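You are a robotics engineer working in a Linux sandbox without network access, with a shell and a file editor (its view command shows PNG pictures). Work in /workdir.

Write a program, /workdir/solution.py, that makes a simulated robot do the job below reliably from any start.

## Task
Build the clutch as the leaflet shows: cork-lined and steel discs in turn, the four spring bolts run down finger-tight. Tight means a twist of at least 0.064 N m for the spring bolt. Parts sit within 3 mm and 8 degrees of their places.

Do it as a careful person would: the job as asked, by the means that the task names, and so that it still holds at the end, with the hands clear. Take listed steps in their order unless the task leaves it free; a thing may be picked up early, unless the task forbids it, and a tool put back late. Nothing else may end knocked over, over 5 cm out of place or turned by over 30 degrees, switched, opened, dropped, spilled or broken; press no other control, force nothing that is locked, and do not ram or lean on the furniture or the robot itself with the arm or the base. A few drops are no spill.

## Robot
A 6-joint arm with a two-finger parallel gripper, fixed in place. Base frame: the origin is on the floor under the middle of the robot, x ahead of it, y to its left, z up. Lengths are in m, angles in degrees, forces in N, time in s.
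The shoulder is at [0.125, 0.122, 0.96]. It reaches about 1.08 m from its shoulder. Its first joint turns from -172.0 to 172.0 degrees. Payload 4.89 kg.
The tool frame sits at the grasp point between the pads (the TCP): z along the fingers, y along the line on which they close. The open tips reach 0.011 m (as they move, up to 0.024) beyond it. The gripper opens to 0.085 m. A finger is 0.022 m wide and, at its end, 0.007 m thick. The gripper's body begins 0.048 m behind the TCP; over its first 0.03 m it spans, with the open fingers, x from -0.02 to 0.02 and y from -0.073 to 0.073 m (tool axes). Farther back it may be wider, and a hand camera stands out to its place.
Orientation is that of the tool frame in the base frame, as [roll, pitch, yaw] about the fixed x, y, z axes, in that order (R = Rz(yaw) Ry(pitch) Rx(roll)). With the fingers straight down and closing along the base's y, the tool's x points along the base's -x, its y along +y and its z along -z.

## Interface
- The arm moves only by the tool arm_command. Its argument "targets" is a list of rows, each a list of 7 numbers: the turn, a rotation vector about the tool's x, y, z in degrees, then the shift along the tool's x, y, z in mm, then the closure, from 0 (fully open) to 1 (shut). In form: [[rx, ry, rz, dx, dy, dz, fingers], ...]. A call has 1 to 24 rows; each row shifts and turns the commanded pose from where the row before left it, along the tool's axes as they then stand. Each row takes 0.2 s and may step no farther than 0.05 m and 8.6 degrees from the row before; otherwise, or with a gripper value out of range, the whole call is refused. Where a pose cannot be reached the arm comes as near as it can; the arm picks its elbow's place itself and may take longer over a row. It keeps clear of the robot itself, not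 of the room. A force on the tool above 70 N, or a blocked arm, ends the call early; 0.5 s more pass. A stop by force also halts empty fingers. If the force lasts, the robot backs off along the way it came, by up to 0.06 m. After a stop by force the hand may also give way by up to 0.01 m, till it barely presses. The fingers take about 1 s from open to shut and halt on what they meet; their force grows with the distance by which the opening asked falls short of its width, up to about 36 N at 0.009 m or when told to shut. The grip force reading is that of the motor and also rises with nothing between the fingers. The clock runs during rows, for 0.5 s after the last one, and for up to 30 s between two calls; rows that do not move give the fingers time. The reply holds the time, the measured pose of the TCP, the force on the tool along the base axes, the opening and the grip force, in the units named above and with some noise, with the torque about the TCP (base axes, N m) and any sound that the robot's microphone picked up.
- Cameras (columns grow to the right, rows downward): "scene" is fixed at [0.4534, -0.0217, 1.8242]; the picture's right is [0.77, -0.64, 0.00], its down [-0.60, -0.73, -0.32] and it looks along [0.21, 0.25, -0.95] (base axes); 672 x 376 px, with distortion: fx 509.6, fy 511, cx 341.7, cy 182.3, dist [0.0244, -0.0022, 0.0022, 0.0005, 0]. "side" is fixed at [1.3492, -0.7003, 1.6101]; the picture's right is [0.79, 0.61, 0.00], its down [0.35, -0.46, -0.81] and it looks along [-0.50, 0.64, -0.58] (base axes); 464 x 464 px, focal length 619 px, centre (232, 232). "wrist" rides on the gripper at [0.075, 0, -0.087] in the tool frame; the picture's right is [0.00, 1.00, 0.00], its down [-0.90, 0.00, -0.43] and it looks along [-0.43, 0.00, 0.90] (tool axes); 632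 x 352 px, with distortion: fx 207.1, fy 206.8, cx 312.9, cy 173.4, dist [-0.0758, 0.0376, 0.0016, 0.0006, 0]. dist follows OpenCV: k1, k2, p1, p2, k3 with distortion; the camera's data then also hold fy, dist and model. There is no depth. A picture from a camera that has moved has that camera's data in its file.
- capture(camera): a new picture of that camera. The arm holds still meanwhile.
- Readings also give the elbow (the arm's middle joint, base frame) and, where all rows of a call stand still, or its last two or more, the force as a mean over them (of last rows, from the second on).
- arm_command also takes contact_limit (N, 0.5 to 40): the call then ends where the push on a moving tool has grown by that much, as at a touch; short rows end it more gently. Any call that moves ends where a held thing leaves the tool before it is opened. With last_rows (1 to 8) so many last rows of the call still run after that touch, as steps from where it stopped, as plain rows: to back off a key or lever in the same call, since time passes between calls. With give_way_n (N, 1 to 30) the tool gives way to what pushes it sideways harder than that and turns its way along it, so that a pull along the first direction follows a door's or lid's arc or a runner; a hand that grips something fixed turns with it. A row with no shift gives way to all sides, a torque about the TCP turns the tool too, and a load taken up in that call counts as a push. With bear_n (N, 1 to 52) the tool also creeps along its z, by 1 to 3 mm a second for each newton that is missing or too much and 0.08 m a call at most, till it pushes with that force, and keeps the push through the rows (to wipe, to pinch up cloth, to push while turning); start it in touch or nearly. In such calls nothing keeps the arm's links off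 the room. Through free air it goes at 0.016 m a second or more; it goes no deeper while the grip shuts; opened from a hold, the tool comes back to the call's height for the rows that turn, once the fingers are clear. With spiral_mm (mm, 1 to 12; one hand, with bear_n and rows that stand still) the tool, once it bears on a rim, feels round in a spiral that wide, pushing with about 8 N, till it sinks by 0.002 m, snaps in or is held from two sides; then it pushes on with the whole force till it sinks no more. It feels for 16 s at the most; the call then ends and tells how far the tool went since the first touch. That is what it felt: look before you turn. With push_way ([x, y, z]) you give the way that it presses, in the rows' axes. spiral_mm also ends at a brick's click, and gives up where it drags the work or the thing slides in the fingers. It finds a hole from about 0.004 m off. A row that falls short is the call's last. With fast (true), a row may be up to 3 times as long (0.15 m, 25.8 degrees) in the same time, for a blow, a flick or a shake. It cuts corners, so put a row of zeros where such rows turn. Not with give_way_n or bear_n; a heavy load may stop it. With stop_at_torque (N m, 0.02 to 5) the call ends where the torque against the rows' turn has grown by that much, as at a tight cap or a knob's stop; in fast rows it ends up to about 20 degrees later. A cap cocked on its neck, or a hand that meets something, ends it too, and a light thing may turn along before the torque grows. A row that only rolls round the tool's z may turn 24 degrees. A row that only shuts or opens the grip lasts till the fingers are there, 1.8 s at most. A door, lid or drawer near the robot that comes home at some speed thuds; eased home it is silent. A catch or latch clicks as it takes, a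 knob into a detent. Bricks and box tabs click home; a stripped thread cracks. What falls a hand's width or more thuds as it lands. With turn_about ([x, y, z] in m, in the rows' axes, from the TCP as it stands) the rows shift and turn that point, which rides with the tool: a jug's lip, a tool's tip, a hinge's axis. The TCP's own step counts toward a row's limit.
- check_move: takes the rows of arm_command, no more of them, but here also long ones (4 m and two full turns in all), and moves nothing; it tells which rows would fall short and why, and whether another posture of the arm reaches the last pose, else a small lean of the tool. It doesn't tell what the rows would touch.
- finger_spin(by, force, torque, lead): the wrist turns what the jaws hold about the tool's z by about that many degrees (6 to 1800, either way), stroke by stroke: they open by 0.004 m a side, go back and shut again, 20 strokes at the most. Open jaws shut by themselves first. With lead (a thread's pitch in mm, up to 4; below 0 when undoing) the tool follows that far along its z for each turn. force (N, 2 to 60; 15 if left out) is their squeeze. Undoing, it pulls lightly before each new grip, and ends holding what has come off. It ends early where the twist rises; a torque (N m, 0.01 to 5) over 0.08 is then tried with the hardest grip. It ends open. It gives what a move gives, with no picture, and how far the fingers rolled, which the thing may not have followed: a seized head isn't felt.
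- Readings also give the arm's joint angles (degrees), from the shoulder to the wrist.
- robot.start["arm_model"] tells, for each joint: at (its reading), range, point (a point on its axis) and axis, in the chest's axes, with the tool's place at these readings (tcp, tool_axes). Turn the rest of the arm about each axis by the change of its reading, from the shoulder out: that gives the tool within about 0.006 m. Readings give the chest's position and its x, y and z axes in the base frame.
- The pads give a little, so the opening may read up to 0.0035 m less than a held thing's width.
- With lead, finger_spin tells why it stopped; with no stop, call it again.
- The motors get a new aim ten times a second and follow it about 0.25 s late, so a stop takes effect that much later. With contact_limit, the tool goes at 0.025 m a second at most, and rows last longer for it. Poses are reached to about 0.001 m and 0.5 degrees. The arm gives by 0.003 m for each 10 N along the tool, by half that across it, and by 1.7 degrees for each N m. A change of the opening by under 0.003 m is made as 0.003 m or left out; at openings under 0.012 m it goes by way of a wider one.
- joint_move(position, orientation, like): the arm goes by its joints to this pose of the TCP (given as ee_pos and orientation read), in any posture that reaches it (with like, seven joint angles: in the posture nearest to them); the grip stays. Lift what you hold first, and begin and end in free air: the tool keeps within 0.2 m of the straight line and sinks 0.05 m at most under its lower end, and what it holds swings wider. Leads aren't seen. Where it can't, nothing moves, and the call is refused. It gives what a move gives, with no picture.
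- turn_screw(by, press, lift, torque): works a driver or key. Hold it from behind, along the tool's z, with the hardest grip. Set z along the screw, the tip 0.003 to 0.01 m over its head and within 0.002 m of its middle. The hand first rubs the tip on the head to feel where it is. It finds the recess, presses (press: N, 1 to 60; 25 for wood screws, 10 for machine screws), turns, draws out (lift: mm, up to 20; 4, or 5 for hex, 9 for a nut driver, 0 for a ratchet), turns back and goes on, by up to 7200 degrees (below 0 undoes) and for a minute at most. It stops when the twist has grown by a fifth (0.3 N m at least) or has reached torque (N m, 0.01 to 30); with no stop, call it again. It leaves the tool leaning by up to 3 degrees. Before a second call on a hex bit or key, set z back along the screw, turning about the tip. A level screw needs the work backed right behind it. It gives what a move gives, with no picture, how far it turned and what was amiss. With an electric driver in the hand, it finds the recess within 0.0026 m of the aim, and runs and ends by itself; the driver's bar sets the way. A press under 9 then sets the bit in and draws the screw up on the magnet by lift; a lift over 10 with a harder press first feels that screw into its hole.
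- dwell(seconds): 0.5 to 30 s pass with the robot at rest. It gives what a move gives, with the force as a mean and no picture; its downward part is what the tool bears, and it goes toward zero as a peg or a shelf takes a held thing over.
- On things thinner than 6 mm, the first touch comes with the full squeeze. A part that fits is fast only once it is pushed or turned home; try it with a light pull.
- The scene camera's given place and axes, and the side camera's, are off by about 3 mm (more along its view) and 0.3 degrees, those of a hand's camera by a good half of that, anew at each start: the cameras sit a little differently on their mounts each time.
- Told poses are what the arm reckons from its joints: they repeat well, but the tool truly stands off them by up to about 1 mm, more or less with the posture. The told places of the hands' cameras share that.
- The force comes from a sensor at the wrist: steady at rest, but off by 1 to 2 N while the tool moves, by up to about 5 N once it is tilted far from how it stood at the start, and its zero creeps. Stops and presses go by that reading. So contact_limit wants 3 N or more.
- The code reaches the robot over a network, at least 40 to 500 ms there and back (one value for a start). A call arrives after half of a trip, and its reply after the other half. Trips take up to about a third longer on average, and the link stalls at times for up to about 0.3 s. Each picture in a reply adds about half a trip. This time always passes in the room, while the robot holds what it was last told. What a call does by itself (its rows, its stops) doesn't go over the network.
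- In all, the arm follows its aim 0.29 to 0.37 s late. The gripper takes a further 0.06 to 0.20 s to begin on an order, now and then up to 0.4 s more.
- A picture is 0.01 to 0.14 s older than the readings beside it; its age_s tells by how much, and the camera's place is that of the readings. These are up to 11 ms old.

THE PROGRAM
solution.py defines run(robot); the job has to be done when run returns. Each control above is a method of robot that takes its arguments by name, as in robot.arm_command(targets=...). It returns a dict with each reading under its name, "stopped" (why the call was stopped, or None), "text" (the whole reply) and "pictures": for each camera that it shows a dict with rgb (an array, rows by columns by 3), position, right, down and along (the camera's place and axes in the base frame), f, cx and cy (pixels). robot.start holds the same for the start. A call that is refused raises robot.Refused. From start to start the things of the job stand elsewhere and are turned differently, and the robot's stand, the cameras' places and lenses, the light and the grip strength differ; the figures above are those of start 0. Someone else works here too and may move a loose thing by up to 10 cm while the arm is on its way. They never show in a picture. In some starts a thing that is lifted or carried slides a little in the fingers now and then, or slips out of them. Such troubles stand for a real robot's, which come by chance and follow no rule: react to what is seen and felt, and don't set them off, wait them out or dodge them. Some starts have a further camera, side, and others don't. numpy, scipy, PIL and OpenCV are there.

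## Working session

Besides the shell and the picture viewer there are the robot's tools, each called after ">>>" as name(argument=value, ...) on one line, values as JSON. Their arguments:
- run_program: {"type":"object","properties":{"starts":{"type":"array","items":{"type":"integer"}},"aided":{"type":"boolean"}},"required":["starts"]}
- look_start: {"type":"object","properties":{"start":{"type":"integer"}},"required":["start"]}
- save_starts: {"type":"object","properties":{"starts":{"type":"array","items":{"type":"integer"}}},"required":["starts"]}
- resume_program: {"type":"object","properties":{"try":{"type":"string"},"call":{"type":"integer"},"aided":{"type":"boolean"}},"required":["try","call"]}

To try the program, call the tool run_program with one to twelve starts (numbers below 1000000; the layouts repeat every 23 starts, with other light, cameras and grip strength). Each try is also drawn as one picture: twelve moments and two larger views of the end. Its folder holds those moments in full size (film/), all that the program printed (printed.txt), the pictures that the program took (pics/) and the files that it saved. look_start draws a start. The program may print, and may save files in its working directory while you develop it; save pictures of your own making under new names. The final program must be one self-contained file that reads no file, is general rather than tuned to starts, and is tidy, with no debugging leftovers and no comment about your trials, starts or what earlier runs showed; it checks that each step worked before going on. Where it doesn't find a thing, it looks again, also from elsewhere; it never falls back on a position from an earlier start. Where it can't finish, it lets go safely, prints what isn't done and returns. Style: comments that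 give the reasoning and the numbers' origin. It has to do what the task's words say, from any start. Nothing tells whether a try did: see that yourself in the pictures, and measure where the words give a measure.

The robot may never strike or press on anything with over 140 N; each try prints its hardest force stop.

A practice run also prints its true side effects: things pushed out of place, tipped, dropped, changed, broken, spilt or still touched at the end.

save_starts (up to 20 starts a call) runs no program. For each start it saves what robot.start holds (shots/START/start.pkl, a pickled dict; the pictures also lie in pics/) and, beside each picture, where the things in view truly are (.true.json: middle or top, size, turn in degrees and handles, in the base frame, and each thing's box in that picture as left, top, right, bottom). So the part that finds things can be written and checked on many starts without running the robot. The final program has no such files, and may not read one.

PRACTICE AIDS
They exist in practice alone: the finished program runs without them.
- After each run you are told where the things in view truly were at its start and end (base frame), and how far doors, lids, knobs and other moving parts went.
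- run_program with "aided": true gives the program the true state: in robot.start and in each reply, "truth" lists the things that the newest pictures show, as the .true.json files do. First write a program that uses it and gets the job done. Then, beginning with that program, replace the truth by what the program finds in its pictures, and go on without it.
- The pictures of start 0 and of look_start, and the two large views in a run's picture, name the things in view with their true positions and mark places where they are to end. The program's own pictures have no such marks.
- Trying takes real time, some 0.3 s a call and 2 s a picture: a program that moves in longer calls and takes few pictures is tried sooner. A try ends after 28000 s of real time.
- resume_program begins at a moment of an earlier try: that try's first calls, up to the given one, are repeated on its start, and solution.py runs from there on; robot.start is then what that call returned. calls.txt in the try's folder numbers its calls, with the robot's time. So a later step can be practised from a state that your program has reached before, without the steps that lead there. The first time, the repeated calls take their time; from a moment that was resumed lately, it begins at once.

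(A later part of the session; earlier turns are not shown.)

```bash
cd /workdir/dev; cat s1_core.py
```

```text
import copy
import itertools

import cv2
import numpy as np
from scipy import ndimage, optimize
from scipy.spatial.transform import Rotation

DEBUG = None
MM = 0.001
EX, EY, UP = np.eye(3)


class GiveUp(Exception):
    """A step cannot be finished."""


class Lost(Exception):
    """The held part has left the fingers, or sits in them so badly that it was put down."""


# ---------------------------------------------------------------- geometry

def unit(vector):
    return np.asarray(vector, float) / np.linalg.norm(vector)


def heading(degrees):
    return np.array([np.cos(np.radians(degrees)), np.sin(np.radians(degrees)), 0.0])


def azimuth(vector):
    return np.degrees(np.arctan2(vector[1], vector[0]))


def wrap(angle, period=360.0):
    return (angle + period / 2) % period - period / 2


def frame(origin=(0, 0, 0), axes=np.eye(3)):
    pose = np.eye(4)
    pose[:3, :3], pose[:3, 3] = axes, origin
    return pose


def turn(axis, degrees):
    return frame(axes=Rotation.from_rotvec(unit(axis) * np.radians(degrees)).as_matrix())


def shift(x=0.0, y=0.0, z=0.0):
    return frame((x, y, z))


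def frame_zx(origin, z_axis, x_hint):
    z_axis = unit(z_axis)
    y_axis = unit(np.cross(z_axis, x_hint))
    return frame(origin, np.column_stack([np.cross(y_axis, z_axis), y_axis, z_axis]))


def level(origin, yaw=0.0):
    return frame_zx(origin, UP, heading(yaw))


def downward(origin, yaw):
    """Fingers straight down, with the camera's side of the hand toward `yaw`."""
    return frame_zx(origin, -UP, heading(yaw))


def inverse(pose):
    return frame(-pose[:3, :3].T @ pose[:3, 3], pose[:3, :3].T)


def apply(pose, points):
    return np.asarray(points, float) @ pose[:3, :3].T + pose[:3, 3]


def moved(pose, offset):
    return frame(pose[:3, 3] + offset, pose[:3, :3])


def nudge(six):
    """The small motion given as a shift (m) and a rotation vector (rad)."""
    return frame(six[:3], Rotation.from_rotvec(six[3:6]).as_matrix())


def nudges(rows):
    """The same for many rows at once."""
    poses = np.tile(np.eye(4), (len(rows), 1, 1))
    poses[:, :3, :3], poses[:, :3, 3] = Rotation.from_rotvec(rows[:, 3:6]).as_matrix(), rows[:, :3]
    return poses


def as_six(pose):
    return np.r_[pose[:3, 3], Rotation.from_matrix(pose[:3, :3]).as_rotvec()]


def straight(start, end, step, turn_step=8.0):
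    """Poses along the straight way from start (left out) to end."""
    six = as_six(inverse(start) @ end)
    count = int(np.ceil(max(np.linalg.norm(six[:3]) / step, np.degrees(np.linalg.norm(six[3:])) / turn_step, 1)))
    return [start @ nudge(six * k / count) for k in range(1, count + 1)]


def circle(radius, count, z=0.0, phase=0.0):
    angles = np.radians(phase) + np.arange(count) * 2 * np.pi / count
    return np.column_stack([radius * np.cos(angles), radius * np.sin(angles), np.full(count, z)])


# ---------------------------------------------------------------- the hand's shape

FULL_OPENING = 85.3 * MM
PAD_HALF_WIDTH, PAD_THICKNESS = 11 * MM, 7 * MM
CAMERA_IN_TOOL = frame_zx((0.075, 0, -0.087), (-0.43, 0, 0.90), EY)


def tip_reach(opening):
    """How far the finger tips stand beyond the TCP. They swing on 57 mm links: 11 mm open, 24 mm shut."""
    sag = 57.15 - np.sqrt(57.15 ** 2 - (opening / MM / 2 - 4.9) ** 2)
    return (24 - 0.92 * sag) * MM


def hand_spheres(opening):
    """Rows of x, y, z and radius that cover the hand in the tool frame, measured in mm on pictures of it."""
    half, tip = opening / MM / 2, tip_reach(opening) / MM
    knuckle = np.array([0, 55.5 + 0.24 * half, -70 - 0.45 * half])
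    elbow = np.array([0, half + 22, tip - 54])
    finger = [(x, half + 3.5, tip - back, 3.5) for x in (-8, -4, 0, 4, 8) for back in (3, 9, 16, 24, 32)]
    finger += [(x, half + 9, tip - back, 4) for x in (-4, 4) for back in (11, 18, 26, 34)]
    finger += [(x, half + 8, tip - 46, 10) for x in (-8, 8)]
    finger += [(x, *(elbow + (knuckle - elbow) * part)[1:], 10) for x in (-7, 7) for part in (0, 0.25, 0.5, 0.75, 1)]
    finger += [(x, half / 2 + 9, -50, 11) for x in (-9, 9)] + [(0, 24, -68, 20), (0, 26, -90, 20)]
    body = [(0, 0, -66, 20), (-45, 0, -92, 20), (-45, 0, -112, 20), (85, 0, -98, 24), (58, 0, -118, 12)]
    body += [(0, 0, z, 41) for z in range(-125, -250, -20)]
    return np.array(finger + [(x, -y, z, r) for x, y, z, r in finger] + body) * MM


def lowest_tip(pose, opening):
    corners = [(x, y * (opening / 2 + PAD_THICKNESS), tip_reach(opening)) for x in (-PAD_HALF_WIDTH, PAD_HALF_WIDTH) for y in (-1, 1)]
    return apply(pose, corners)[:, 2].min()


def place_spheres(pose, spheres):
    return np.column_stack([apply(pose, spheres[:, :3]), spheres[:, 3]])


class Solid:
    """A box standing on the plane z = 0 of its frame; rounding its upright edges fully makes a cylinder or tube."""

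    def __init__(self, pose, half_x, half_y, height, rounding=0.0, bore=-1.0):
        self.pose, self.local, self.bore = pose, inverse(pose), bore
        self.half, self.height, self.rounding = np.array([half_x, half_y]), height, rounding
        self.bounds = self.corners().min(axis=0), self.corners().max(axis=0)

    @classmethod
    def cylinder(cls, foot, radius, height, bore=-1.0):
        return cls(frame(foot), radius, radius, height, radius, bore)

    def corners(self):
        """Points whose convex hull is the solid."""
        ring = circle(1.0, 24, phase=7.5)[:, :2]
        flat = np.sign(ring) * (self.half - self.rounding) + ring * self.rounding
        return apply(self.pose, np.vstack([np.column_stack([flat, np.full(24, z)]) for z in (0, self.height)]))

    def distance(self, points):
        local = apply(self.local, points)
        out = np.abs(local[..., :2]) - self.half + self.rounding
        side = np.linalg.norm(np.maximum(out, 0), axis=-1) + np.minimum(out.max(axis=-1), 0) - self.rounding
        side = np.maximum(side, self.bore - np.linalg.norm(local[..., :2], axis=-1))
        over = np.abs(local[..., 2] - self.height / 2) - self.height / 2
        return np.hypot(np.maximum(side, 0), np.maximum(over, 0)) + np.minimum(np.maximum(side, over), 0)


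def clearance(spheres, solids):
    """The least gap between the spheres and the solids, up to 0.05 m."""
    low, high = (spheres[:, :3] - spheres[:, 3:]).min(axis=0) - 0.05, (spheres[:, :3] + spheres[:, 3:]).max(axis=0) + 0.05
    near = [solid for solid in solids if (solid.bounds[0] < high).all() and (solid.bounds[1] > low).all()]
    return min([0.05] + [(solid.distance(spheres[:, :3]) - spheres[:, 3]).min() for solid in near])


# ---------------------------------------------------------------- the arm

class Kinematics:
    """Closed-form model of the six-joint arm, elbow up, with its lengths read from the robot's own model."""

    REAL_JOINTS = [0, 1, 3, 4, 5, 6]  # the third of the seven readings never moves

    def __init__(self, start):
        model = start["arm_model"]
        points, axes = (np.array(model[key])[self.REAL_JOINTS] for key in ("point", "axis"))
        self.limits = np.array(model["range"])[self.REAL_JOINTS]
        self.shoulder = np.array([*points[0, :2], points[1, 2]]) + start["chest position"]
        side = axes[1]
        self.upper, self.fore = (np.linalg.norm(np.cross(points[k + 1] - points[k], side)) for k in (1, 2))
        self.offset = (points[4] - points[0]) @ side
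        self.wrist = (points[3] - points[5]) @ axes[4]
        self.tool = (model["tcp"] - points[4]) @ axes[5]

    def chain(self, joints):
        """The elbow, the first wrist joint, the wrist's corner, its centre, and the tool's pose."""
        base, lift, bend, pitch, swing, roll = np.radians(joints)
        ahead, side = np.array([np.cos(base), np.sin(base), 0]), np.array([-np.sin(base), np.cos(base), 0])
        elbow = self.shoulder + self.upper * (np.sin(lift) * ahead + np.cos(lift) * UP)
        first = elbow + self.fore * (np.sin(lift + bend) * ahead + np.cos(lift + bend) * UP)
        slope = lift + bend - pitch
        link, normal = np.cos(slope) * ahead - np.sin(slope) * UP, np.sin(slope) * ahead + np.cos(slope) * UP
        corner = first + self.offset * side
        centre = corner + self.wrist * link
        z_axis, across = np.cos(swing) * side - np.sin(swing) * normal, np.cos(swing) * normal + np.sin(swing) * side
        x_axis, y_axis = -np.cos(roll) * link + np.sin(roll) * across, np.sin(roll) * link + np.cos(roll) * across
        pose = frame(centre + self.tool * z_axis, np.column_stack([x_axis, y_axis, z_axis]))
        return elbow, first, corner, centre, pose

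    def pose(self, joints):
        return self.chain(joints)[-1]

    def link_spheres(self, joints):
        elbow, first, corner, centre, _ = self.chain(joints)
        parts = [(elbow, first, 6, 0.055), (first, corner, 3, 0.06), (corner, centre, 3, 0.06)]
        return np.vstack([np.column_stack([np.linspace(a, b, n), np.full(n, r)]) for a, b, n, r in parts])

    def solve(self, pose, margin=4.0):
        """Joint angles for this pose, `margin` degrees inside their ranges, or None."""
        z_axis = pose[:3, 2]
        centre = pose[:3, 3] - self.tool * z_axis - self.shoulder
        if np.hypot(*centre[:2]) < 1.5 * self.offset:
            return None
        base = np.arctan2(centre[1], centre[0]) - np.arcsin(self.offset / np.hypot(*centre[:2]))
        ahead, side = np.array([np.cos(base), np.sin(base), 0]), np.array([-np.sin(base), np.cos(base), 0])
        swing = np.arccos(np.clip(z_axis @ side, -1, 1))
        if np.sin(swing) < 0.17:  # within 10 degrees of the wrist's singular posture
            return None
        normal = (np.cos(swing) * side - z_axis) / np.sin(swing)
        slope = np.arctan2(normal @ ahead, normal[2])
        link = np.cos(slope) * ahead - np.sin(slope) * UP
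        out, high = (centre - self.wrist * link) @ ahead, (centre - self.wrist * link)[2]
        cosine = (out ** 2 + high ** 2 - self.upper ** 2 - self.fore ** 2) / (2 * self.upper * self.fore)
        if abs(cosine) > np.cos(np.radians(8 + margin)):  # a nearly straight elbow follows poorly
            return None
        bend = np.arccos(cosine)
        lift = np.arctan2(out, high) - np.arctan2(self.fore * np.sin(bend), self.upper + self.fore * cosine)
        roll = np.arctan2(pose[:3, 1] @ link, -pose[:3, 0] @ link)
        joints = np.degrees([base, lift, bend, lift + bend - slope, swing, roll])
        inside = (joints > self.limits[:, 0] + margin) & (joints < self.limits[:, 1] - margin)
        return joints if inside.all() else None


class Arm:
    """Turns poses into rows, and keeps track of the commanded pose from which the rows count."""

    def __init__(self, robot):
        self.robot, self.kinematics = robot, Kinematics(robot.start)
        self.closure = 1 - min(robot.start["grip_width"] / FULL_OPENING, 1)
        self.holding = False
        self.random = np.random.default_rng(0)
        self.read(robot.start)
        self.anchor()

    def read(self, reply):
        self.reply = reply
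        self.pose = frame(reply["ee_pos"], Rotation.from_euler("xyz", reply["orientation"], degrees=True).as_matrix())
        self.joints = np.array(reply["joint angles"])[Kinematics.REAL_JOINTS]
        self.force, self.width = np.array(reply["contact_force"]), reply["grip_width"]
        return reply

    def anchor(self):
        """After a stop the commanded pose is known only from the readings."""
        self.aim, self.moves_since_anchor = self.pose, 0

    def send(self, poses, closure=None, **options):
        """Runs through the poses; returns why the arm stopped early, or None."""
        self.closure = self.closure if closure is None else float(closure)
        rows, last = [], self.aim
        for pose in poses:
            six = as_six(inverse(last) @ pose)
            rows.append([*np.degrees(six[3:]).tolist(), *(six[:3] / MM).tolist(), self.closure])
            last = pose
        self.aim = last
        for first in range(0, len(rows), 24):
            stopped = self.read(self.robot.arm_command(targets=rows[first:first + 24], **options))["stopped"]
            if stopped:
                self.anchor()
                return stopped
        return None

    def glide(self, poses, **options):
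        """A move through free air: the reading then refines the estimate of the commanded pose."""
        stopped = self.send(poses, **options)
        if not stopped:
            self.moves_since_anchor += 1
            error = as_six(inverse(self.aim) @ self.pose)
            beyond_rounding = np.abs(error[:3]).max() > 1.2 * MM or np.abs(error[3:]).max() > np.radians(0.7)
            self.aim = self.aim @ nudge(error * (0.8 if beyond_rounding else max(0.5 / self.moves_since_anchor, 0.1)))
        return stopped

    def line(self, pose, step=30 * MM, **options):
        return self.glide(straight(self.aim, pose, step), **options)

    def settle(self, pose, error_of, tolerance, tries=8):
        """Moves are rounded to about a millimetre; a small detour with a turn in it rounds them anew."""
        for attempt in range(tries):
            if error_of(self.pose) < tolerance * (1 + attempt / tries):
                return
            detour = moved(pose, 2 * MM * UP) @ turn(self.random.normal(size=3), 2.0)
            self.glide(straight(self.aim, moved(detour, self.random.uniform(-2, 2, 3) * [MM, MM, 0]), 30 * MM) + [pose])

    def open_to(self, opening):
        self.send([self.aim], closure=np.clip(1 - opening / FULL_OPENING, 0, 1))

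    def rest_force(self):
        return np.array(self.read(self.robot.dwell(seconds=0.5))["contact_force"])


# ---------------------------------------------------------------- pictures

def read_pixels(image, pixels):
    flat = pixels.reshape(-1, 2)
    rows = np.resize(flat, (len(flat) // 1024 + 1, 1024, 2)).astype(np.float32)  # remap wants an oblong
    values = cv2.remap(image, rows, None, cv2.INTER_LINEAR, borderValue=(np.nan,) * 4)
    return values.reshape(-1, *image.shape[2:])[:len(flat)].reshape(*pixels.shape[:-1], *image.shape[2:])


class View:
    """A picture with its camera; `mount` corrects the camera's told pose, in the camera's own axes."""

    def __init__(self, picture, mount=np.eye(4)):
        self.rgb = np.array(picture["rgb"], np.float32)
        left, _, right = np.linalg.svd(np.column_stack([picture["right"], picture["down"], picture["along"]]))
        self.told = frame(picture["position"], left @ right)
        self.focal = np.array([picture["f"], picture.get("fy", picture["f"])])
        self.centre = np.array([picture["cx"], picture["cy"]])
        self.distortion = np.array(picture.get("dist", np.zeros(5)), float)
        self.remount(mount)

    def remount(self, mount):
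        self.pose = self.told @ mount
        self.local, self.position = inverse(self.pose), self.pose[:3, 3]

    def project(self, points):
        local = apply(self.local, points)
        depth = np.maximum(local[..., 2], 1e-3)
        x, y = np.clip(local[..., 0] / depth, -3, 3), np.clip(local[..., 1] / depth, -3, 3)
        k1, k2, p1, p2, k3 = self.distortion
        r2 = x * x + y * y
        gain = 1 + r2 * (k1 + r2 * (k2 + r2 * k3))
        bent = np.stack([x * gain + 2 * p1 * x * y + p2 * (r2 + 2 * x * x),
                         y * gain + p1 * (r2 + 2 * y * y) + 2 * p2 * x * y], axis=-1)
        return bent * self.focal + self.centre

    def rays(self, pixels):
        pixels = np.asarray(pixels, float)
        matrix = np.array([[self.focal[0], 0, self.centre[0]], [0, self.focal[1], self.centre[1]], [0, 0, 1]])
        flat = cv2.undistortPoints(pixels.reshape(-1, 1, 2), matrix, self.distortion).reshape(-1, 2)
        return (np.column_stack([flat, np.ones(len(flat))]) @ self.pose[:3, :3].T).reshape(*pixels.shape[:-1], 3)

    def at_height(self, pixels, z):
        rays = self.rays(pixels)
        return self.position + rays * ((z - self.position[2]) / rays[..., 2:])

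    def sample(self, points, image=None):
        """The picture's (or a like-sized image's) values where these points appear; NaN outside it."""
        return read_pixels(self.rgb if image is None else image, self.project(points))

    def cover(self, hulls, grow=0):
        """The pixels covered by the convex hulls of these sets of points."""
        mask = np.zeros(self.rgb.shape[:2], np.uint8)
        for points in hulls:
            if (apply(self.local, points)[:, 2] > 0).any():
                cv2.fillConvexPoly(mask, cv2.convexHull(np.round(self.project(points) * 8).astype(np.int32)), 1, shift=3)
        return cv2.dilate(mask, np.ones((2 * grow + 1, 2 * grow + 1))) > 0

    def blank_hand(self, opening):
        """Blanks the pixels in which the hand's own camera sees the fingers."""
        mask = np.zeros(self.rgb.shape[:2], np.uint8)
        tool = self.told @ inverse(CAMERA_IN_TOOL)
        spheres = place_spheres(tool, hand_spheres(opening))
        for centre, radius in zip(spheres[:, :3], spheres[:, 3] + 4 * MM):
            depth = apply(self.local, centre)[2]
            if depth > 30 * MM:
                cv2.circle(mask, self.project(centre).astype(int).tolist(), int(self.focal[0] * radius / depth), 1, -1)
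        self.rgb[mask > 0] = np.nan

    def without(self, solids, grow=1):
        """A copy in which these solids are blanked."""
        other = copy.copy(self)
        other.rgb = np.where(self.cover([solid.corners() for solid in solids], grow)[..., None], np.float32("nan"), self.rgb)
        return other


class Patch:
    """A grid on the plane z = 0 of a frame, for redrawing pictures as seen square to that plane."""

    def __init__(self, pose, half_x, half_y, cell):
        self.pose, self.cell = pose, cell
        self.x, self.y = np.meshgrid(*(np.arange(-round(h / cell), round(h / cell) + 1) * cell for h in (half_x, half_y)))
        self.points = apply(pose, np.stack([self.x, self.y, 0 * self.x], axis=-1))

    def point(self, row, column):
        return apply(self.pose, (self.x[0, 0] + column * self.cell, self.y[0, 0] + row * self.cell, 0))


def peak(image):
    """Row and column of the highest value, between the cells, and that value."""
    row, column = np.unravel_index(np.argmax(image), image.shape)
    near = np.pad(image, 1, mode="edge")[row:row + 3, column:column + 3]
    steps = [(a - c) / min(2 * (a - 2 * b + c), -1e-12) for a, b, c in (near[:, 1], near[1])]
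    return row + steps[0], column + steps[1], image[row, column]


def correlate(image, template, mask=None):
    """Normalised correlation of the template, centred on each cell of the image."""
    image = np.where(np.isnan(image), np.nanmean(image) if np.isfinite(image).any() else 0, image).astype(np.float32)
    weight = np.ones_like(template, np.float32) if mask is None else mask.astype(np.float32)
    weight = weight / weight.sum()
    template = template - (template * weight).sum()
    template = (template / np.sqrt((template ** 2 * weight).sum())).astype(np.float32)
    image = image - image.mean()
    spread = cv2.filter2D(image ** 2, -1, weight) - cv2.filter2D(image, -1, weight) ** 2
    return cv2.filter2D(image, -1, template * weight) / np.sqrt(np.maximum(spread, 0) + 0.02 * image.var() + 1e-9)


def search(score, middle, spread, count=600, rounds=14, seed=0):
    """Maximises a score of many parameter rows at once by the cross-entropy method; returns the row and its score."""
    random = np.random.default_rng(seed)
    rows = middle + random.normal(size=(4 * count, len(middle))) * spread
    for _ in range(rounds):
        scores = score(rows)
        order = np.argsort(-scores)[:count // 12]
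        best, top = rows[order], scores[order[0]]
        pick = best[random.integers(len(best), size=(3, count))]
        rows = np.vstack([best, pick[0] + 0.5 * (pick[1] - pick[2]) + 0.01 * random.normal(size=pick[0].shape) * spread])
    return best[0], top
```

```bash
cd /workdir/dev; cat s2_kit.py s3_fixtures.py s4_discs.py
```

```text
# ---------------------------------------------------------------- the kit's fixed parts
# Sizes were triangulated from close pictures. Heights count from the bench top; the kit's frame stands on the
# bench under the basket's middle, x along the base's long side.

BENCH_GUESS = 0.75  # only a seed for the first look; the calibration measures the height
BASE_HALF, BASE_TOP = (90 * MM, 80 * MM), 8 * MM
BASE_SCREWS = [(x * 78 * MM, y * 68 * MM, 0) for x in (-1, 1) for y in (-1, 1)]
GEAR_RADIUS, GEAR_TOP = 75 * MM, 26 * MM
BASKET_RADIUS, BASKET_FLOOR, BASKET_TOP = 65 * MM, 34.5 * MM, 61.5 * MM
HUB_TOP, SHAFT_TOP, POST_TOP = 58.5 * MM, 54.5 * MM, 82.5 * MM
POSTS = circle(28 * MM, 4, POST_TOP, 45)
BORES = np.vstack([POSTS, (0, 0, SHAFT_TOP)])


def brightness(rgb):
    return np.log(rgb.mean(axis=-1) + 12)


def blueness(rgb):
    return np.log((rgb[..., 2] + 12) / (rgb[..., 0] + 12))


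def yellowness(rgb):
    """High for green and gold, low for red; wood and grey metal lie alike in between."""
    return np.log((rgb[..., 1] + 12) ** 2 / (rgb[..., 0] + 12) / (rgb[..., 2] + 12))


def redness(rgb):
    return np.log((rgb[..., 0] + 12) / (rgb[..., 1] + 12))


def known_mean(layers, damping=0.5):
    """The mean of the layers' known values, drawn toward zero where few are known."""
    return np.nansum(layers, axis=0) / (np.isfinite(layers).sum(axis=0) + damping)


def soft_disc(x, y, radius, blur):
    return np.clip((radius - np.hypot(x, y)) / blur + 0.5, 0, 1)


def base_candidates(view, bench):
    """Likely frames of the kit in a distant picture: an oblong bluer than both its surround and its middle."""
    patch = Patch(frame((0, 0, bench + BASE_TOP)), 1.2, 1.2, 5 * MM)
    blue = view.sample(patch.points, blueness(view.rgb))
    blue = np.where(np.isnan(blue), np.nanmedian(blue), blue).astype(np.float32)
    grid = Patch(frame(), 0.15, 0.15, 5 * MM)
    radius, yaws, scores = np.hypot(grid.x, grid.y), np.arange(0, 180, 5), []

    def mean_over(zone):
        return cv2.filter2D(blue, -1, (zone / zone.sum()).astype(np.float32))

    middle = mean_over(radius < 50 * MM)
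    for yaw in yaws:
        out = np.max(np.abs(apply(turn(UP, -yaw), grid.points)[..., :2]) - BASE_HALF, axis=-1)
        corners = mean_over((out < 0) & (radius > GEAR_RADIUS + 5 * MM))
        scores.append(np.minimum(corners - mean_over((out > 5 * MM) & (out < 30 * MM)), 4 * (corners - middle)))
    best, found = np.max(scores, axis=0), []
    while best.max() > 0.4 and len(found) < 3:
        row, column, score = peak(best)
        yaw = yaws[np.argmax([image[round(row), round(column)] for image in scores])]
        found.append((score, level(patch.point(row, column) - BASE_TOP * UP, yaw)))
        best[np.linalg.norm(patch.points - patch.point(row, column), axis=-1) < 0.1] = 0
    return found


def bore_response(view, patch, radius=3 * MM, rim=5 * MM):
    """How much each cell of the patch looks like a dark bore in a light rim."""
    grid = Patch(frame(), rim, rim, patch.cell)
    template = -soft_disc(grid.x, grid.y, radius, 1 * MM)
    return correlate(view.sample(patch.points, brightness(view.rgb)), template, np.hypot(grid.x, grid.y) < rim - 0.3 * MM)


def find_bore(view, guess, reach, **sizes):
    """The middle of the bore near `guess`, at the height of the guess, and how well it matches."""
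    patch = Patch(frame(guess), reach + 7 * MM, reach + 7 * MM, 0.2 * MM)
    row, column, score = peak(np.where(np.hypot(patch.x, patch.y) < reach, bore_response(view, patch, **sizes), -1))
    return patch.point(row, column), score


def match_posts(view, kit):
    """The kit's frame shifted and turned to where this close picture shows the four posts, and the match."""
    patch = Patch(kit @ shift(z=POST_TOP), 70 * MM, 70 * MM, 0.5 * MM)
    response, best = bore_response(view, patch), (-1, kit)
    for yaw in range(-15, 16):
        cells = np.round(apply(turn(UP, yaw), POSTS)[:, :2] / patch.cell).astype(int)
        each = np.array([np.roll(response, (-y, -x), axis=(0, 1)) for x, y in cells])
        score = (each.mean(axis=0) + each.min(axis=0)) / 2
        row, column, value = peak(np.where(np.hypot(patch.x, patch.y) < 35 * MM, score, -1))
        if value > best[0]:
            best = value, level(patch.point(row, column) - POST_TOP * UP, azimuth(kit[:3, 0]) + yaw)
    return best


def calibrate(views, kit):
    """Fits the hand camera's mount and the kit's frame together to the five bores as seen from all sides.

    Returns both and the remaining error in pixels. The mount is told to within about 2 mm and 0.2 degrees.
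    """
    mount = np.eye(4)

    def model(unknown):
        return nudge(unknown[:6]), kit @ nudge(np.r_[unknown[6:9], 0, 0, unknown[9]])

    def errors(unknown):
        trial_mount, trial_kit = model(unknown)
        for view in views:
            view.remount(trial_mount)
        misses = [(view.project(apply(trial_kit, bore)) - pixel) / 0.2 for view, bore, pixel in sightings]
        return np.r_[np.ravel(misses), unknown[:3] / (2 * MM), unknown[3:6] / np.radians(0.25)]

    for reach in (6 * MM, 2 * MM):
        sightings = []
        for view in views:
            guess = match_posts(view, kit)[1] if reach > 3 * MM else kit
            for bore in BORES:
                point, score = find_bore(view, apply(guess, bore), reach)
                if score > 0.7:
                    sightings.append((view, bore, view.project(point)))
        if len(sightings) < 3 * len(views):
            return mount, kit, np.inf
        fit = optimize.least_squares(errors, np.r_[as_six(mount), np.zeros(4)], x_scale=1e-3, loss="soft_l1")
        error = 0.2 * np.median(np.abs(errors(fit.x)[:-6]))
        mount, kit = model(fit.x)
    return mount, kit, error


# ---------------------------------------------------------------- the leaflet, the rack and the block

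LEAFLET_HALF, LEAFLET_LENGTH, LEAFLET_FOOT, LEAFLET_LEAN = 211 * MM, 300 * MM, 10 * MM, 30.0


def leaflet_sheet(foot):
    """The sheet's frame, z up along it and y into its stand, from a level frame under its lower edge."""
    return foot @ shift(z=LEAFLET_FOOT) @ turn(EX, -LEAFLET_LEAN)


def find_leaflet(views, kit):
    """The level frame under the leaflet's lower edge: along its outline, paper lies inside and wood outside."""
    def outline(inset):
        bottom = [(x, 0, inset) for x in np.linspace(-0.19, 0.19, 14)]
        sides = [(side * (LEAFLET_HALF - inset), 0, z) for side in (-1, 1) for z in np.linspace(0.02, 0.2, 7)]
        return apply(leaflet_sheet(frame()), bottom + sides)

    def score(places, yaw, gap):
        total = 0
        for view, paper in zip(views, papers):
            inside, outside = (view.sample(apply(kit, places[:, None] + apply(turn(UP, yaw), outline(inset))), paper)
                               for inset in (gap, -gap))
            total = total + np.clip(np.nan_to_num(inside - outside), -0.6, 0.6).mean(axis=1)
        return total / len(views)

    papers = [cv2.GaussianBlur(brightness(view.rgb) + blueness(view.rgb), (0, 0), 1) for view in views]
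    places = Patch(shift(y=0.1), 0.45, 0.35, 10 * MM).points.reshape(-1, 3)
    yaws = np.arange(-45, 46, 3)
    scores = np.array([score(places, yaw, 7 * MM) for yaw in yaws])
    best = np.unravel_index(np.argmax(scores), scores.shape)
    places, yaws = Patch(frame(places[best[1]]), 0.012, 0.012, 1.5 * MM).points.reshape(-1, 3), yaws[best[0]] + np.arange(-3, 3.1, 0.5)
    scores = np.array([score(places, yaw, 3 * MM) for yaw in yaws])
    best = np.unravel_index(np.argmax(scores), scores.shape)
    return kit @ level(places[best[1]], yaws[best[0]]), scores[best]


RACK_HALF, RACK_TOP, RACK_PITCH, RACK_CENTRE = (140 * MM, 50 * MM), 38 * MM, 30 * MM, 68.5 * MM
BLOCK_HALF, BLOCK_TOP = (113 * MM, 17 * MM), 22 * MM
BLOCK_HOLES = np.array([(45 * MM * k, 0, BLOCK_TOP) for k in range(-2, 3)])


def find_rack(views, kit):
    """The level frame under the middle one of the nine standing discs, x from the five cork ones to the steel ones.

    A ring is redder (cork) or bluer (steel) than what shows half a pitch before and behind it. The fixtures
    stand square to each other, which leaves four ways to try.
    """
    angles, best = np.radians(np.arange(-75, 76, 25)), (-1, None)
    arc = np.column_stack([0 * angles, 52 * MM * np.sin(angles), RACK_CENTRE + 52 * MM * np.cos(angles)])
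    for yaw in (0, 90):
        patch, combs = Patch(kit @ turn(UP, yaw), 0.6, 0.6, RACK_PITCH / 10), []
        for feature in (redness, blueness):
            total = 0
            for view in views:
                image = feature(view.rgb)
                rings = np.array([view.sample(patch.points + patch.pose[:3, :3] @ point, image) for point in arc])
                rise = rings - np.maximum(np.roll(rings, 5, axis=2), np.roll(rings, -5, axis=2))
                total = total + np.clip(np.nan_to_num(rise) + 0.02, -0.1, 0.2).mean(axis=0)
            combs.append(total / len(views))
        for way in (1, -1):
            score = sum(np.roll(combs[slot > 0], -10 * way * slot, axis=1) for slot in range(-4, 5)) / 9
            row, column, value = peak(score)
            if value > best[0]:
                best = value, level(patch.point(row, column), azimuth(way * patch.pose[:3, 0]))
    return best[1], best[0]


def find_block(views, kit):
    """The level frame under the wooden block, x along its row of five holes, and how well they match."""
    patch = Patch(kit @ shift(z=BLOCK_TOP), 0.55, 0.3, 1 * MM)
    seen = [np.isfinite(view.sample(patch.points)[..., 0]) for view in views]
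    response = known_mean(np.where(seen, [bore_response(view, patch, 3.5 * MM, 9 * MM) for view in views], np.nan))
    response, best = cv2.GaussianBlur(response, (0, 0), 1), (-1, kit)
    for yaw in np.r_[-4:5, 86:95]:
        cells = np.round(apply(turn(UP, yaw), BLOCK_HOLES)[:, :2] / patch.cell).astype(int)
        each = np.array([np.roll(response, (-y, -x), axis=(0, 1)) for x, y in cells])
        row, column, value = peak((each.mean(axis=0) + each.min(axis=0)) / 2)
        if value > best[0]:
            best = value, level(patch.point(row, column) - BLOCK_TOP * UP, azimuth(kit[:3, 0]) + yaw)
    return best[1], best[0]


# ---------------------------------------------------------------- seeing discs
# A disc's frame has z along its axis and x through a tab (cork) or a tooth (steel): it fits the basket when it
# lies parallel to the kit's frame, or turned from it by whole periods.

DISC_RADIUS, WALL_RADIUS, SPLINE_RADIUS = 58.3 * MM, 60 * MM, 44 * MM


def arcs(radius, middles, half_angle, count, outward=1):
    """Rows of x, y and the outward normal's x, y along arcs of a circle."""
    angles = np.radians(np.add.outer(middles, np.linspace(-half_angle, half_angle, count))).ravel()
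    directions = np.column_stack([np.cos(angles), np.sin(angles)])
    return np.hstack([radius * directions, outward * directions])


def flanks(radius, middles, half_width, outward=1):
    """The same on both sides of tabs or notches."""
    return np.array([[*(radius * heading(a) + side * half_width * heading(a + 90))[:2], *outward * side * heading(a + 90)[:2]]
                     for a in middles for side in (-1, 1)])


class DiscKind:
    def __init__(self, name, thickness, inner, reach, period, outline, grey_weight):
        self.name, self.thickness, self.inner, self.reach, self.period = name, thickness, inner, reach, period
        self.outline, self.grey_weight = np.vstack(outline), grey_weight

    def features(self, view):
        """Cork stands out by its colour, steel mostly by its brightness."""
        return np.dstack([self.grey_weight * brightness(view.rgb), blueness(view.rgb)])

    def spheres(self):
        middle, half = (self.reach + self.inner) / 2, (self.reach - self.inner) / 2
        return np.vstack([np.column_stack([circle(middle + side * (half - 3 * MM), 48), np.full(48, 3 * MM)]) for side in (-1, 1)])

    def evidence(self, poses, views, images):
        """For each pose, how much of the outline is marked by an edge: 0 by chance, 0.15 to 0.4 on a disc.

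        In an image with one channel, only edges count on whose inner side the values are higher.
        """
        across, axis = poses[:, :3, :2].transpose(0, 2, 1), poses[:, None, :3, 2]
        points, normals = poses[:, None, :3, 3] + self.outline[:, :2] @ across, self.outline[:, 2:] @ across
        tangents, total = np.cross(axis, normals) * MM, 0
        for view, image in zip(views, images):
            sight = points - view.position
            face = -np.sign((sight * axis).sum(-1))  # the lining shows on the near face
            if self is STEEL:  # bare steel shows best where it stands against what is behind it
                face = face * np.sign((sight * normals).sum(-1))
            edge = points + axis * face[..., None] * self.thickness / 2
            pixels = view.project(edge)
            along = view.project(edge + tangents) - pixels
            step = along[..., ::-1] * (1, -1) / (np.linalg.norm(along, axis=-1, keepdims=True) + 1e-9)
            step *= np.sign(((view.project(edge + normals * MM) - pixels) * step).sum(-1, keepdims=True))
            rise = read_pixels(image, pixels - step) - read_pixels(image, pixels + step)
            contrast = np.linalg.norm(rise, axis=-1) if image.ndim == 3 else np.maximum(rise, 0)
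            total = total + np.nan_to_num(contrast / (contrast + 0.12) - (0.3 if image.ndim == 3 else 0.15)).mean(axis=1)
        return total / len(views)

    def fit(self, views, guess, spread, images=None, penalty=None, **effort):
        """The best pose near the guess, `spread` being the doubt in m and degrees along the guess's own axes."""
        images = images or [self.features(view) for view in views]

        def score(rows):
            poses = guess @ nudges(rows)
            return self.evidence(poses, views, images) - (0 if penalty is None else penalty(poses))

        row, value = search(score, np.zeros(6), np.r_[spread[:3], np.radians(spread[3:])], **effort)
        return guess @ nudge(row), value


TABS, TEETH = np.arange(0, 360, 45), np.arange(0, 360, 30)
CORK = DiscKind("cork-lined disc", 3 * MM, 45 * MM, 64 * MM, 45, grey_weight=0.35, outline=[
    arcs(57.4 * MM, TABS + 22.5, 16.9, 4), arcs(47 * MM, TABS + 22.5, 16.9, 4, -1),  # the lining's own edges
    arcs(64 * MM, TABS, 0, 1), flanks(61.5 * MM, TABS, 7 * MM)])
STEEL = DiscKind("steel disc", 2 * MM, 41 * MM, DISC_RADIUS, 30, grey_weight=1.0, outline=[
    arcs(DISC_RADIUS, TEETH, 12, 5), arcs(41 * MM, TEETH, 0, 1, -1), arcs(45 * MM, TEETH + 15, 0, 1, -1),
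    flanks(43 * MM, TEETH + 15, 5 * MM, -1)])
PACK = [CORK, STEEL] * 4 + [CORK]  # from the floor up, as the leaflet shows


def seat_height(index):
    return BASKET_FLOOR + sum(kind.thickness for kind in PACK[:index]) + PACK[index].thickness / 2


def tilt_of(pose):
    return np.degrees(np.arccos(min(abs(pose[2, 2]), 1)))


def disc_in_basket(views, kit, index):
    """The pose of the uppermost disc in the kit's frame, whether that is its seat, and the evidence for it.

    A disc that is not on its seat is wedged aslant on the hub, which takes about 10 degrees, or lies on top.
    """
    kind, seat, images = PACK[index], seat_height(index), []
    for view in views:
        # Steel is lighter than the wall's shaded face; the wall's own rim has its light side outward.
        image = kind.features(view) if kind is CORK else brightness(view.rgb)
        image[view.cover([apply(kit, np.vstack([circle(SPLINE_RADIUS + MM, 24, z) for z in (HUB_TOP, seat)]))])] = np.nan
        images.append(image)

    def unlikely(poses):
        """By how much the disc would cut into the discs below or into the wall, or hang in the air."""
        rim = inverse(kit) @ poses @ np.column_stack([circle(DISC_RADIUS, 24), np.ones(24)]).T
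        into_wall = np.minimum(np.hypot(rim[:, 0], rim[:, 1]) - WALL_RADIUS - 0.5 * MM, BASKET_TOP - rim[:, 2])
        cutting = np.maximum(seat - 0.5 * MM - rim[:, 2], into_wall).max(axis=1)
        lowest, highest = rim[:, 2].min(axis=1), rim[:, 2].max(axis=1)
        hanging = np.maximum(HUB_TOP - 1 * MM - highest, np.minimum(lowest - seat - 3 * MM, HUB_TOP - 1 * MM - (lowest + highest) / 2) / 3)
        return 0.04 * np.maximum(np.maximum(cutting, hanging), 0) / MM

    home = kind.fit(views, kit @ shift(z=seat), (0.7 * MM, 0.7 * MM, 0, 0, 0, 1), images, count=60, rounds=6)
    guesses = [((seat + HUB_TOP) / 2 + 3 * MM, (MM, MM, 6 * MM, 9, 9, 2)), (BASKET_TOP + 2 * MM, (5 * MM, 5 * MM, 3 * MM, 4, 4, 12))]
    fits = [kind.fit(views, kit @ shift(z=height), spread, images, unlikely, count=300) for height, spread in guesses]
    pose, value = max(fits, key=lambda fit: fit[1])
    seated = home[1] > max(0.85 * value, 0.05) and np.linalg.norm((inverse(kit) @ home[0])[:2, 3]) < 2.5 * MM
    return inverse(kit) @ (home[0] if seated else pose), seated, (home[1], *[f[1] for f in fits])
```

```bash
cd /workdir/dev; cat s5_parts.py s6_move.py
```

```text
# ---------------------------------------------------------------- seeing the small parts

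def wood_relative(view, kit):
    """Yellowness, blueness and brightness less those of the bench's wood, which takes out the camera's colour cast."""
    image = np.dstack([feature(view.rgb) for feature in (yellowness, blueness, brightness)])
    bench = view.sample(Patch(kit, 0.45, 0.19, 10 * MM).points, image).reshape(-1, 3)
    return image - np.nanmedian(bench, axis=0)


def ramp(values, low, high):
    return np.clip((values - low) / (high - low), 0, 1)


def green(yellow, blue, light):
    return ramp(yellow, 0.25, 0.8)


def gold(yellow, blue, light):
    return ramp(yellow, 0.05, 0.3) * ramp(blue, 0.3, 0.1) * ramp(yellow, 1.0, 0.7)


def red(yellow, blue, light):
    return ramp(yellow, -0.08, -0.3)


def grey(yellow, blue, light):
    return ramp(blue, 0.06, 0.25) * ramp(blue, 0.9, 0.6) * ramp(np.abs(yellow + 0.04), 0.2, 0.1)


def wooden(yellow, blue, light):
    return ramp(np.abs(blue), 0.25, 0.1) * ramp(np.abs(yellow), 0.25, 0.1)


def edge_strength(view, image, points, tangents):
    """How clearly the image changes across the curves through these points: about 0 by chance, 0.7 at most."""
    pixels = view.project(points)
    along = view.project(points + tangents * MM) - pixels
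    step = along[..., ::-1] * (1, -1) / (np.linalg.norm(along, axis=-1, keepdims=True) + 1e-9)
    contrast = np.linalg.norm(read_pixels(image, pixels - step) - read_pixels(image, pixels + step), axis=-1)
    return np.nan_to_num(contrast / (contrast + 0.2) - 0.3)


class Part:
    """A turned part. `steps` are (from, to, radius) along its z, which points up once it is fitted; `marks` are
    further circles (x, y, z, radius) that show on it; the pads hold its last step down to z = `grip`. All in mm."""

    def __init__(self, name, colour, steps, grip, marks=(), coloured=None, period=None):
        self.name, self.colour, self.grip, self.period = name, colour, grip * MM, period
        self.steps = np.array(steps) * MM
        self.radius, self.length, self.width = self.steps[:, 2].max(), self.steps[-1, 1], 2 * self.steps[-1, 2]
        self.reversible = len(steps) == 1
        rims = [(0, 0, z, r) for low, high, r in steps for z in (low, high)
                if not any(a <= z <= b and wider > r for a, b, wider in steps)]
        rings = [(np.array([x, y, z]) * MM, r * MM, circle(1, int(6 + 1.2 * min(r, 25)))) for x, y, z, r in [*rims, *marks]]
        self.rims = np.vstack([middle + r * around for middle, r, around in rings])
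        self.rim_tangents = np.cross(UP, np.vstack([around for _, _, around in rings]))
        self.stations = np.array([(z, r) for low, high, r in self.steps for z in np.arange(low + 1.5 * MM, high, 2 * MM)])
        self.surface = np.vstack([circle(r, 24, z) for low, high, r in self.steps for z in np.linspace(low, high, 4)])
        self.inside = np.vstack([circle(r * MM, 8, z * MM) for z, r in coloured] if coloured else
                                [circle(0.7 * r, 6, z, 7e3 * z) for z, r in self.stations])

    def rests(self):
        """Its frames on a level support: standing, then lying on each side of its convex outline, then upside down."""
        outline = np.array([(z, r) for low, high, r in self.steps for z in (low, high)])
        tilts = np.radians(np.arange(0, 180.1, 0.1))
        touching = np.argmin(np.outer(np.cos(tilts), outline[:, 0]) - np.outer(np.sin(tilts), outline[:, 1]), axis=1)
        sides = [k for k in np.flatnonzero(np.diff(touching)) if 10 < k < 1790
                 and np.linalg.norm(outline[touching[k]] - outline[touching[k + 1]]) > 5 * MM]
        poses = [turn(EY, tilt) @ shift(z=-self.length / 2) for tilt in (0, *np.degrees(tilts[sides]), 180)]
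        return [self.resting(pose) for pose in (poses[:2] if self.reversible else poses)]

    def resting(self, pose, height=0.0):
        return moved(pose, (height - apply(pose, self.surface)[:, 2].min()) * UP)

    def middle(self, pose):
        return apply(pose, (0, 0, self.length / 2))

    def solids(self, pose):
        return [Solid(pose @ shift(z=low), r, r, high - low, r) for low, high, r in self.steps]

    def hidden(self, points, eye):
        """Which points the part itself hides from the eye; both are given in the part's frame."""
        ray, hidden = eye - points, False
        nearest = -(points[..., :2] * ray[..., :2]).sum(-1) / ((ray[..., :2] ** 2).sum(-1) + 1e-12)
        for low, high, radius in self.steps + np.array([0.2, -0.2, -0.3]) * MM:
            ends = np.array([(z - points[..., 2]) / (ray[..., 2] + 1e-12) for z in (low, high)])
            at = np.clip(nearest, np.maximum(ends.min(axis=0), 0), ends.max(axis=0))
            hidden |= (ends.max(axis=0) > 0) & (np.linalg.norm((points + at[..., None] * ray)[..., :2], axis=-1) < radius)
        return hidden

    def images(self, view, kit):
        relative = wood_relative(view, kit)
        return relative * np.float32([0.7, 0.7, 1]), self.colour(*np.moveaxis(relative, -1, 0))

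    def evidence(self, poses, views, images):
        """For each pose, the edges found along its visible outlines, and its colour found inside them."""
        axes, origins, total = poses[:, :3, :3].transpose(0, 2, 1), poses[:, None, :3, 3], 0
        for view, (edges, colour) in zip(views, images):
            eye = (view.position - origins) @ poses[:, :3, :3]
            side = np.cross(UP, eye) / np.linalg.norm(np.cross(UP, eye), axis=-1, keepdims=True)
            flanks = [self.stations[:, :1] * UP + way * self.stations[:, 1:] * side for way in (-1, 1)]
            points = np.concatenate([np.broadcast_to(self.rims, (len(poses), *self.rims.shape)), *flanks], axis=1)
            tangents = np.vstack([self.rim_tangents, np.tile(UP, (2 * len(self.stations), 1))])
            shown = ~self.hidden(points, eye)
            strength = edge_strength(view, edges, origins + points @ axes, tangents @ axes)
            total = total + (strength * shown).sum(axis=1) / shown.sum(axis=1)
            total = total + 0.3 * np.nan_to_num(view.sample(origins + self.inside @ axes, colour)).mean(axis=1)
        return total / len(views)

    def fit(self, views, images, stand, rest, reach, yaw_spread=120.0, **effort):
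        """The best pose of the part resting that way within about `reach` of the level frame `stand`."""
        def poses(rows):
            return stand @ nudges(np.column_stack([rows[:, :2], np.zeros((len(rows), 3)), rows[:, 2]])) @ rest

        if self.period is None and abs(rest[2, 2]) > 0.99:
            yaw_spread = 0
        spread = np.array([reach / 2, reach / 2, np.radians(yaw_spread)])
        row, value = search(lambda rows: self.evidence(poses(rows), views, images), np.zeros(3), spread, **effort)
        return poses(row[None])[0], value


PUSH_PIECE = Part("push piece", grey, [(0, 15.5, 3.4), (15.5, 19.5, 11), (19.5, 30.5, 6)], grip=21)
BEARING = Part("release bearing", red, [(0, 9, 12)], grip=2.5, coloured=[(9, 9), (0, 9)],
               marks=[(0, 0, z, r) for z in (0, 9) for r in (6, 7.6, 10.4)])
PLATE = Part("pressure plate", grey, [(0, 5, 57.7), (5, 20, 15.5)], grip=10, coloured=[(5, 20), (5, 40), (5, 52)],
             marks=[(x, y, 5, 5.4) for x, y, _ in POSTS / MM], period=90)
SPRING = Part("spring", green, [(0, 26, 8.3)], grip=14, marks=[(0, 0, z, 5.8) for z in (0, 26)])
BOLT = Part("spring bolt", gold, [(0, 16, 2.4), (16, 18, 9), (18, 27, 6)], grip=19.2)


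def spots(views, images, patch, radius, count, allowed):
    """The `count` best allowed places of the patch at which the images show a spot of about that radius."""
    layers, ring = [], np.round(circle((radius + 10 * MM) / patch.cell, 16)[:, :2]).astype(int)
    for view, image in zip(views, images):
        flat = view.sample(patch.points, image)
        known, total = (cv2.GaussianBlur(layer, (0, 0), 0.45 * radius / patch.cell)
                        for layer in (np.isfinite(flat).astype(np.float32), np.nan_to_num(flat)))
        near = cv2.GaussianBlur(np.nan_to_num(flat), (0, 0), 1.5)
        around = np.sort([np.roll(near, step, axis=(0, 1)) for step in ring], axis=0)[-5]
        layers.append(np.where(known > 0.6, total / (known + 1e-6) - around, np.nan))
    score, found = np.where(allowed, known_mean(layers, 1.0), -1), []
    for _ in range(count):
        row, column, value = peak(score)
        found.append((value, patch.point(row, column)))
        score[np.linalg.norm(patch.points - found[-1][1], axis=-1) < radius + 8 * MM] = -1
    return found


def bench_top(views, kit):
    """The stretch of wood round the kit, as a flat solid."""
    patch = Patch(kit, 0.7, 0.5, 4 * MM)
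    wood = known_mean([view.sample(patch.points, wooden(*np.moveaxis(wood_relative(view, kit), -1, 0))) for view in views])
    ends = []
    for along, share in ((patch.x[0], wood[np.abs(patch.y[:, 0]) < 0.17].mean(axis=0)),
                         (patch.y[:, 0], wood[:, np.abs(patch.x[0]) < 0.45].mean(axis=1))):
        runs = ndimage.label(share > 0.2)[0]
        ends.append(along[runs == runs[len(runs) // 2]][[0, -1]])
    return Solid(kit @ shift(*np.mean(ends, axis=1), -1), *np.diff(ends)[:, 0] / 2, 2)


# ---------------------------------------------------------------- moving among the things

NO_LOAD = np.zeros((0, 4))


class Mover:
    """Plans the arm's ways round what is known to stand on the bench."""

    def __init__(self, robot):
        self.robot, self.arm = robot, Arm(robot)
        self.kinematics = self.arm.kinematics
        self.bench, self.mount = BENCH_GUESS, np.eye(4)
        self.load = NO_LOAD

    def solids(self):
        return []

    def room(self, poses, opening, solids, load=NO_LOAD):
        """The least distance of hand, load and arm from the solids and the bench; small spheres may go 6 mm lower."""
        spheres = []
        hand = np.vstack([hand_spheres(opening), load])
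        for pose in poses:
            joints = self.kinematics.solve(pose, margin=2.0)
            if joints is None:
                return -1.0
            spheres += [place_spheres(pose, hand), self.kinematics.link_spheres(joints)]
        spheres = np.vstack(spheres)
        heights = spheres[:, 2] - spheres[:, 3] + 6 * MM * (spheres[:, 3] < 5 * MM) - self.bench
        return min(clearance(spheres, solids), heights.min())

    def swing(self, start, end):
        """Poses along the way on which all joints turn evenly, which keeps them inside their ranges."""
        first, last = (self.kinematics.solve(pose, margin=0.0) for pose in (start, end))
        if first is None or last is None:
            return None
        fine = [self.kinematics.pose(joints) for joints in np.linspace(first, last, 121)[1:-1]] + [end]
        steps = np.array([as_six(inverse(a) @ b) for a, b in zip([start] + fine, fine)])
        effort = np.cumsum(np.maximum(np.linalg.norm(steps[:, :3], axis=1) / 0.04,
                                      np.degrees(np.linalg.norm(steps[:, 3:], axis=1)) / 7.0))
        marks = np.searchsorted(effort, np.linspace(0, effort[-1], int(np.ceil(effort[-1])) + 1)[1:-1])
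        return [fine[mark] for mark in marks] + [end]

    def raised(self, pose, height):
        """The pose lifted to that height, and drawn toward the robot where it is out of reach otherwise."""
        inward = -unit((pose[:3, 3] - self.kinematics.shoulder) * (1, 1, 0))
        for pull in (0, 0.02, 0.05, 0.1) if height > pose[2, 3] else ():
            lifted = moved(pose, (height - pose[2, 3]) * UP + pull * inward)
            if self.kinematics.solve(lifted) is not None:
                return lifted
        return pose

    def plan(self, start, goal, margin):
        """The lowest way that leaves the margin, or as much as its two ends do; None if every way collides."""
        solids, opening = self.solids(), self.arm.width
        ends = min(self.room([pose], opening, solids, self.load) for pose in (start, goal))
        ways = []
        for height in [0.0, *(self.bench + np.arange(0.1, 0.56, 0.05))]:
            first, last = self.raised(start, height), self.raised(goal, height)
            middle = self.swing(first, last)
            if middle is None or (height and first is start and last is goal):
                continue
            way = (straight(start, first, 0.03) if first is not start else []) + middle
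            way += straight(last, goal, 0.03) if last is not goal else []
            finely = [pose for a, b in zip([start] + way, way) for pose in straight(a, b, 0.015, 8.5)]
            ways.append((self.room(finely, opening, solids, self.load), way))
            if ways[-1][0] > min(margin, ends - 1 * MM):
                break
        room, way = max(ways, key=lambda entry: entry[0], default=(-1, None))
        if room < min(2 * MM, max(ends, -5 * MM) - 1 * MM):
            return None
        return [pose for a, b in zip([start] + way, way) for pose in straight(a, b, 0.049, 8.5)]

    def travel(self, goal, margin=25 * MM):
        for _ in range(3):
            way = self.plan(self.arm.aim, goal, margin)
            if way is None:
                raise GiveUp("the arm finds no free way to a pose that it needs")
            stopped = self.arm.glide(way + [goal])
            self.check_grip()
            if not stopped:
                return
        raise GiveUp(f"the arm is stopped again and again: {stopped}")

    def check_grip(self):
        if self.arm.holding and self.arm.width < 1 * MM:
            raise Lost

    def easiest(self, poses, opening, margin=10 * MM, solids=None, load=NO_LOAD):
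        """Of the poses that leave the margin, the one that the joints reach with least turning; None if none does."""
        solids = self.solids() if solids is None else solids
        reachable = [(pose, joints) for pose in poses if (joints := self.kinematics.solve(pose)) is not None]
        reachable.sort(key=lambda entry: np.linalg.norm((entry[1] - self.arm.joints) * (1, 1, 1, 1, 1, 0.5)))
        return next((pose for pose, _ in reachable if self.room([pose], opening, solids, load) > margin), None)

    def capture(self, camera="wrist", with_hand=False):
        picture = self.robot.capture(camera=camera)["pictures"][camera]
        if camera != "wrist":
            return View(picture)
        view = View(picture, self.mount)
        if not with_hand:
            view.blank_hand(self.arm.width)
        return view

    def look(self, target, distance, yaw, slant=15.0, leeway=30.0):
        """A picture of the target from about that side, or None where the hand has no room for it."""
        for farther, aside in itertools.product((0, 0.04, 0.08), np.linspace(0, leeway, 4)):
            poses = [camera_pose(target, distance + farther, yaw + side, slant) for side in (-aside, aside)]
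            pose = self.easiest(poses, self.arm.width, 20 * MM, load=self.load)
            if pose is not None and self.plan(self.arm.aim, pose, 25 * MM) is not None:
                self.travel(pose)
                return self.capture()
        return None


def camera_pose(target, distance, yaw, slant):
    """The tool pose at which the camera sees the target from the side `yaw`, `slant` degrees off the plumb line.

    The fingers fill the picture's lower half, so the target is put 12 degrees above its middle.
    """
    back = np.cos(np.radians(slant)) * UP + np.sin(np.radians(slant)) * heading(yaw)
    return frame_zx(target + distance * back, -back, heading(yaw - 90)) @ turn(EX, -12) @ inverse(CAMERA_IN_TOOL)
```

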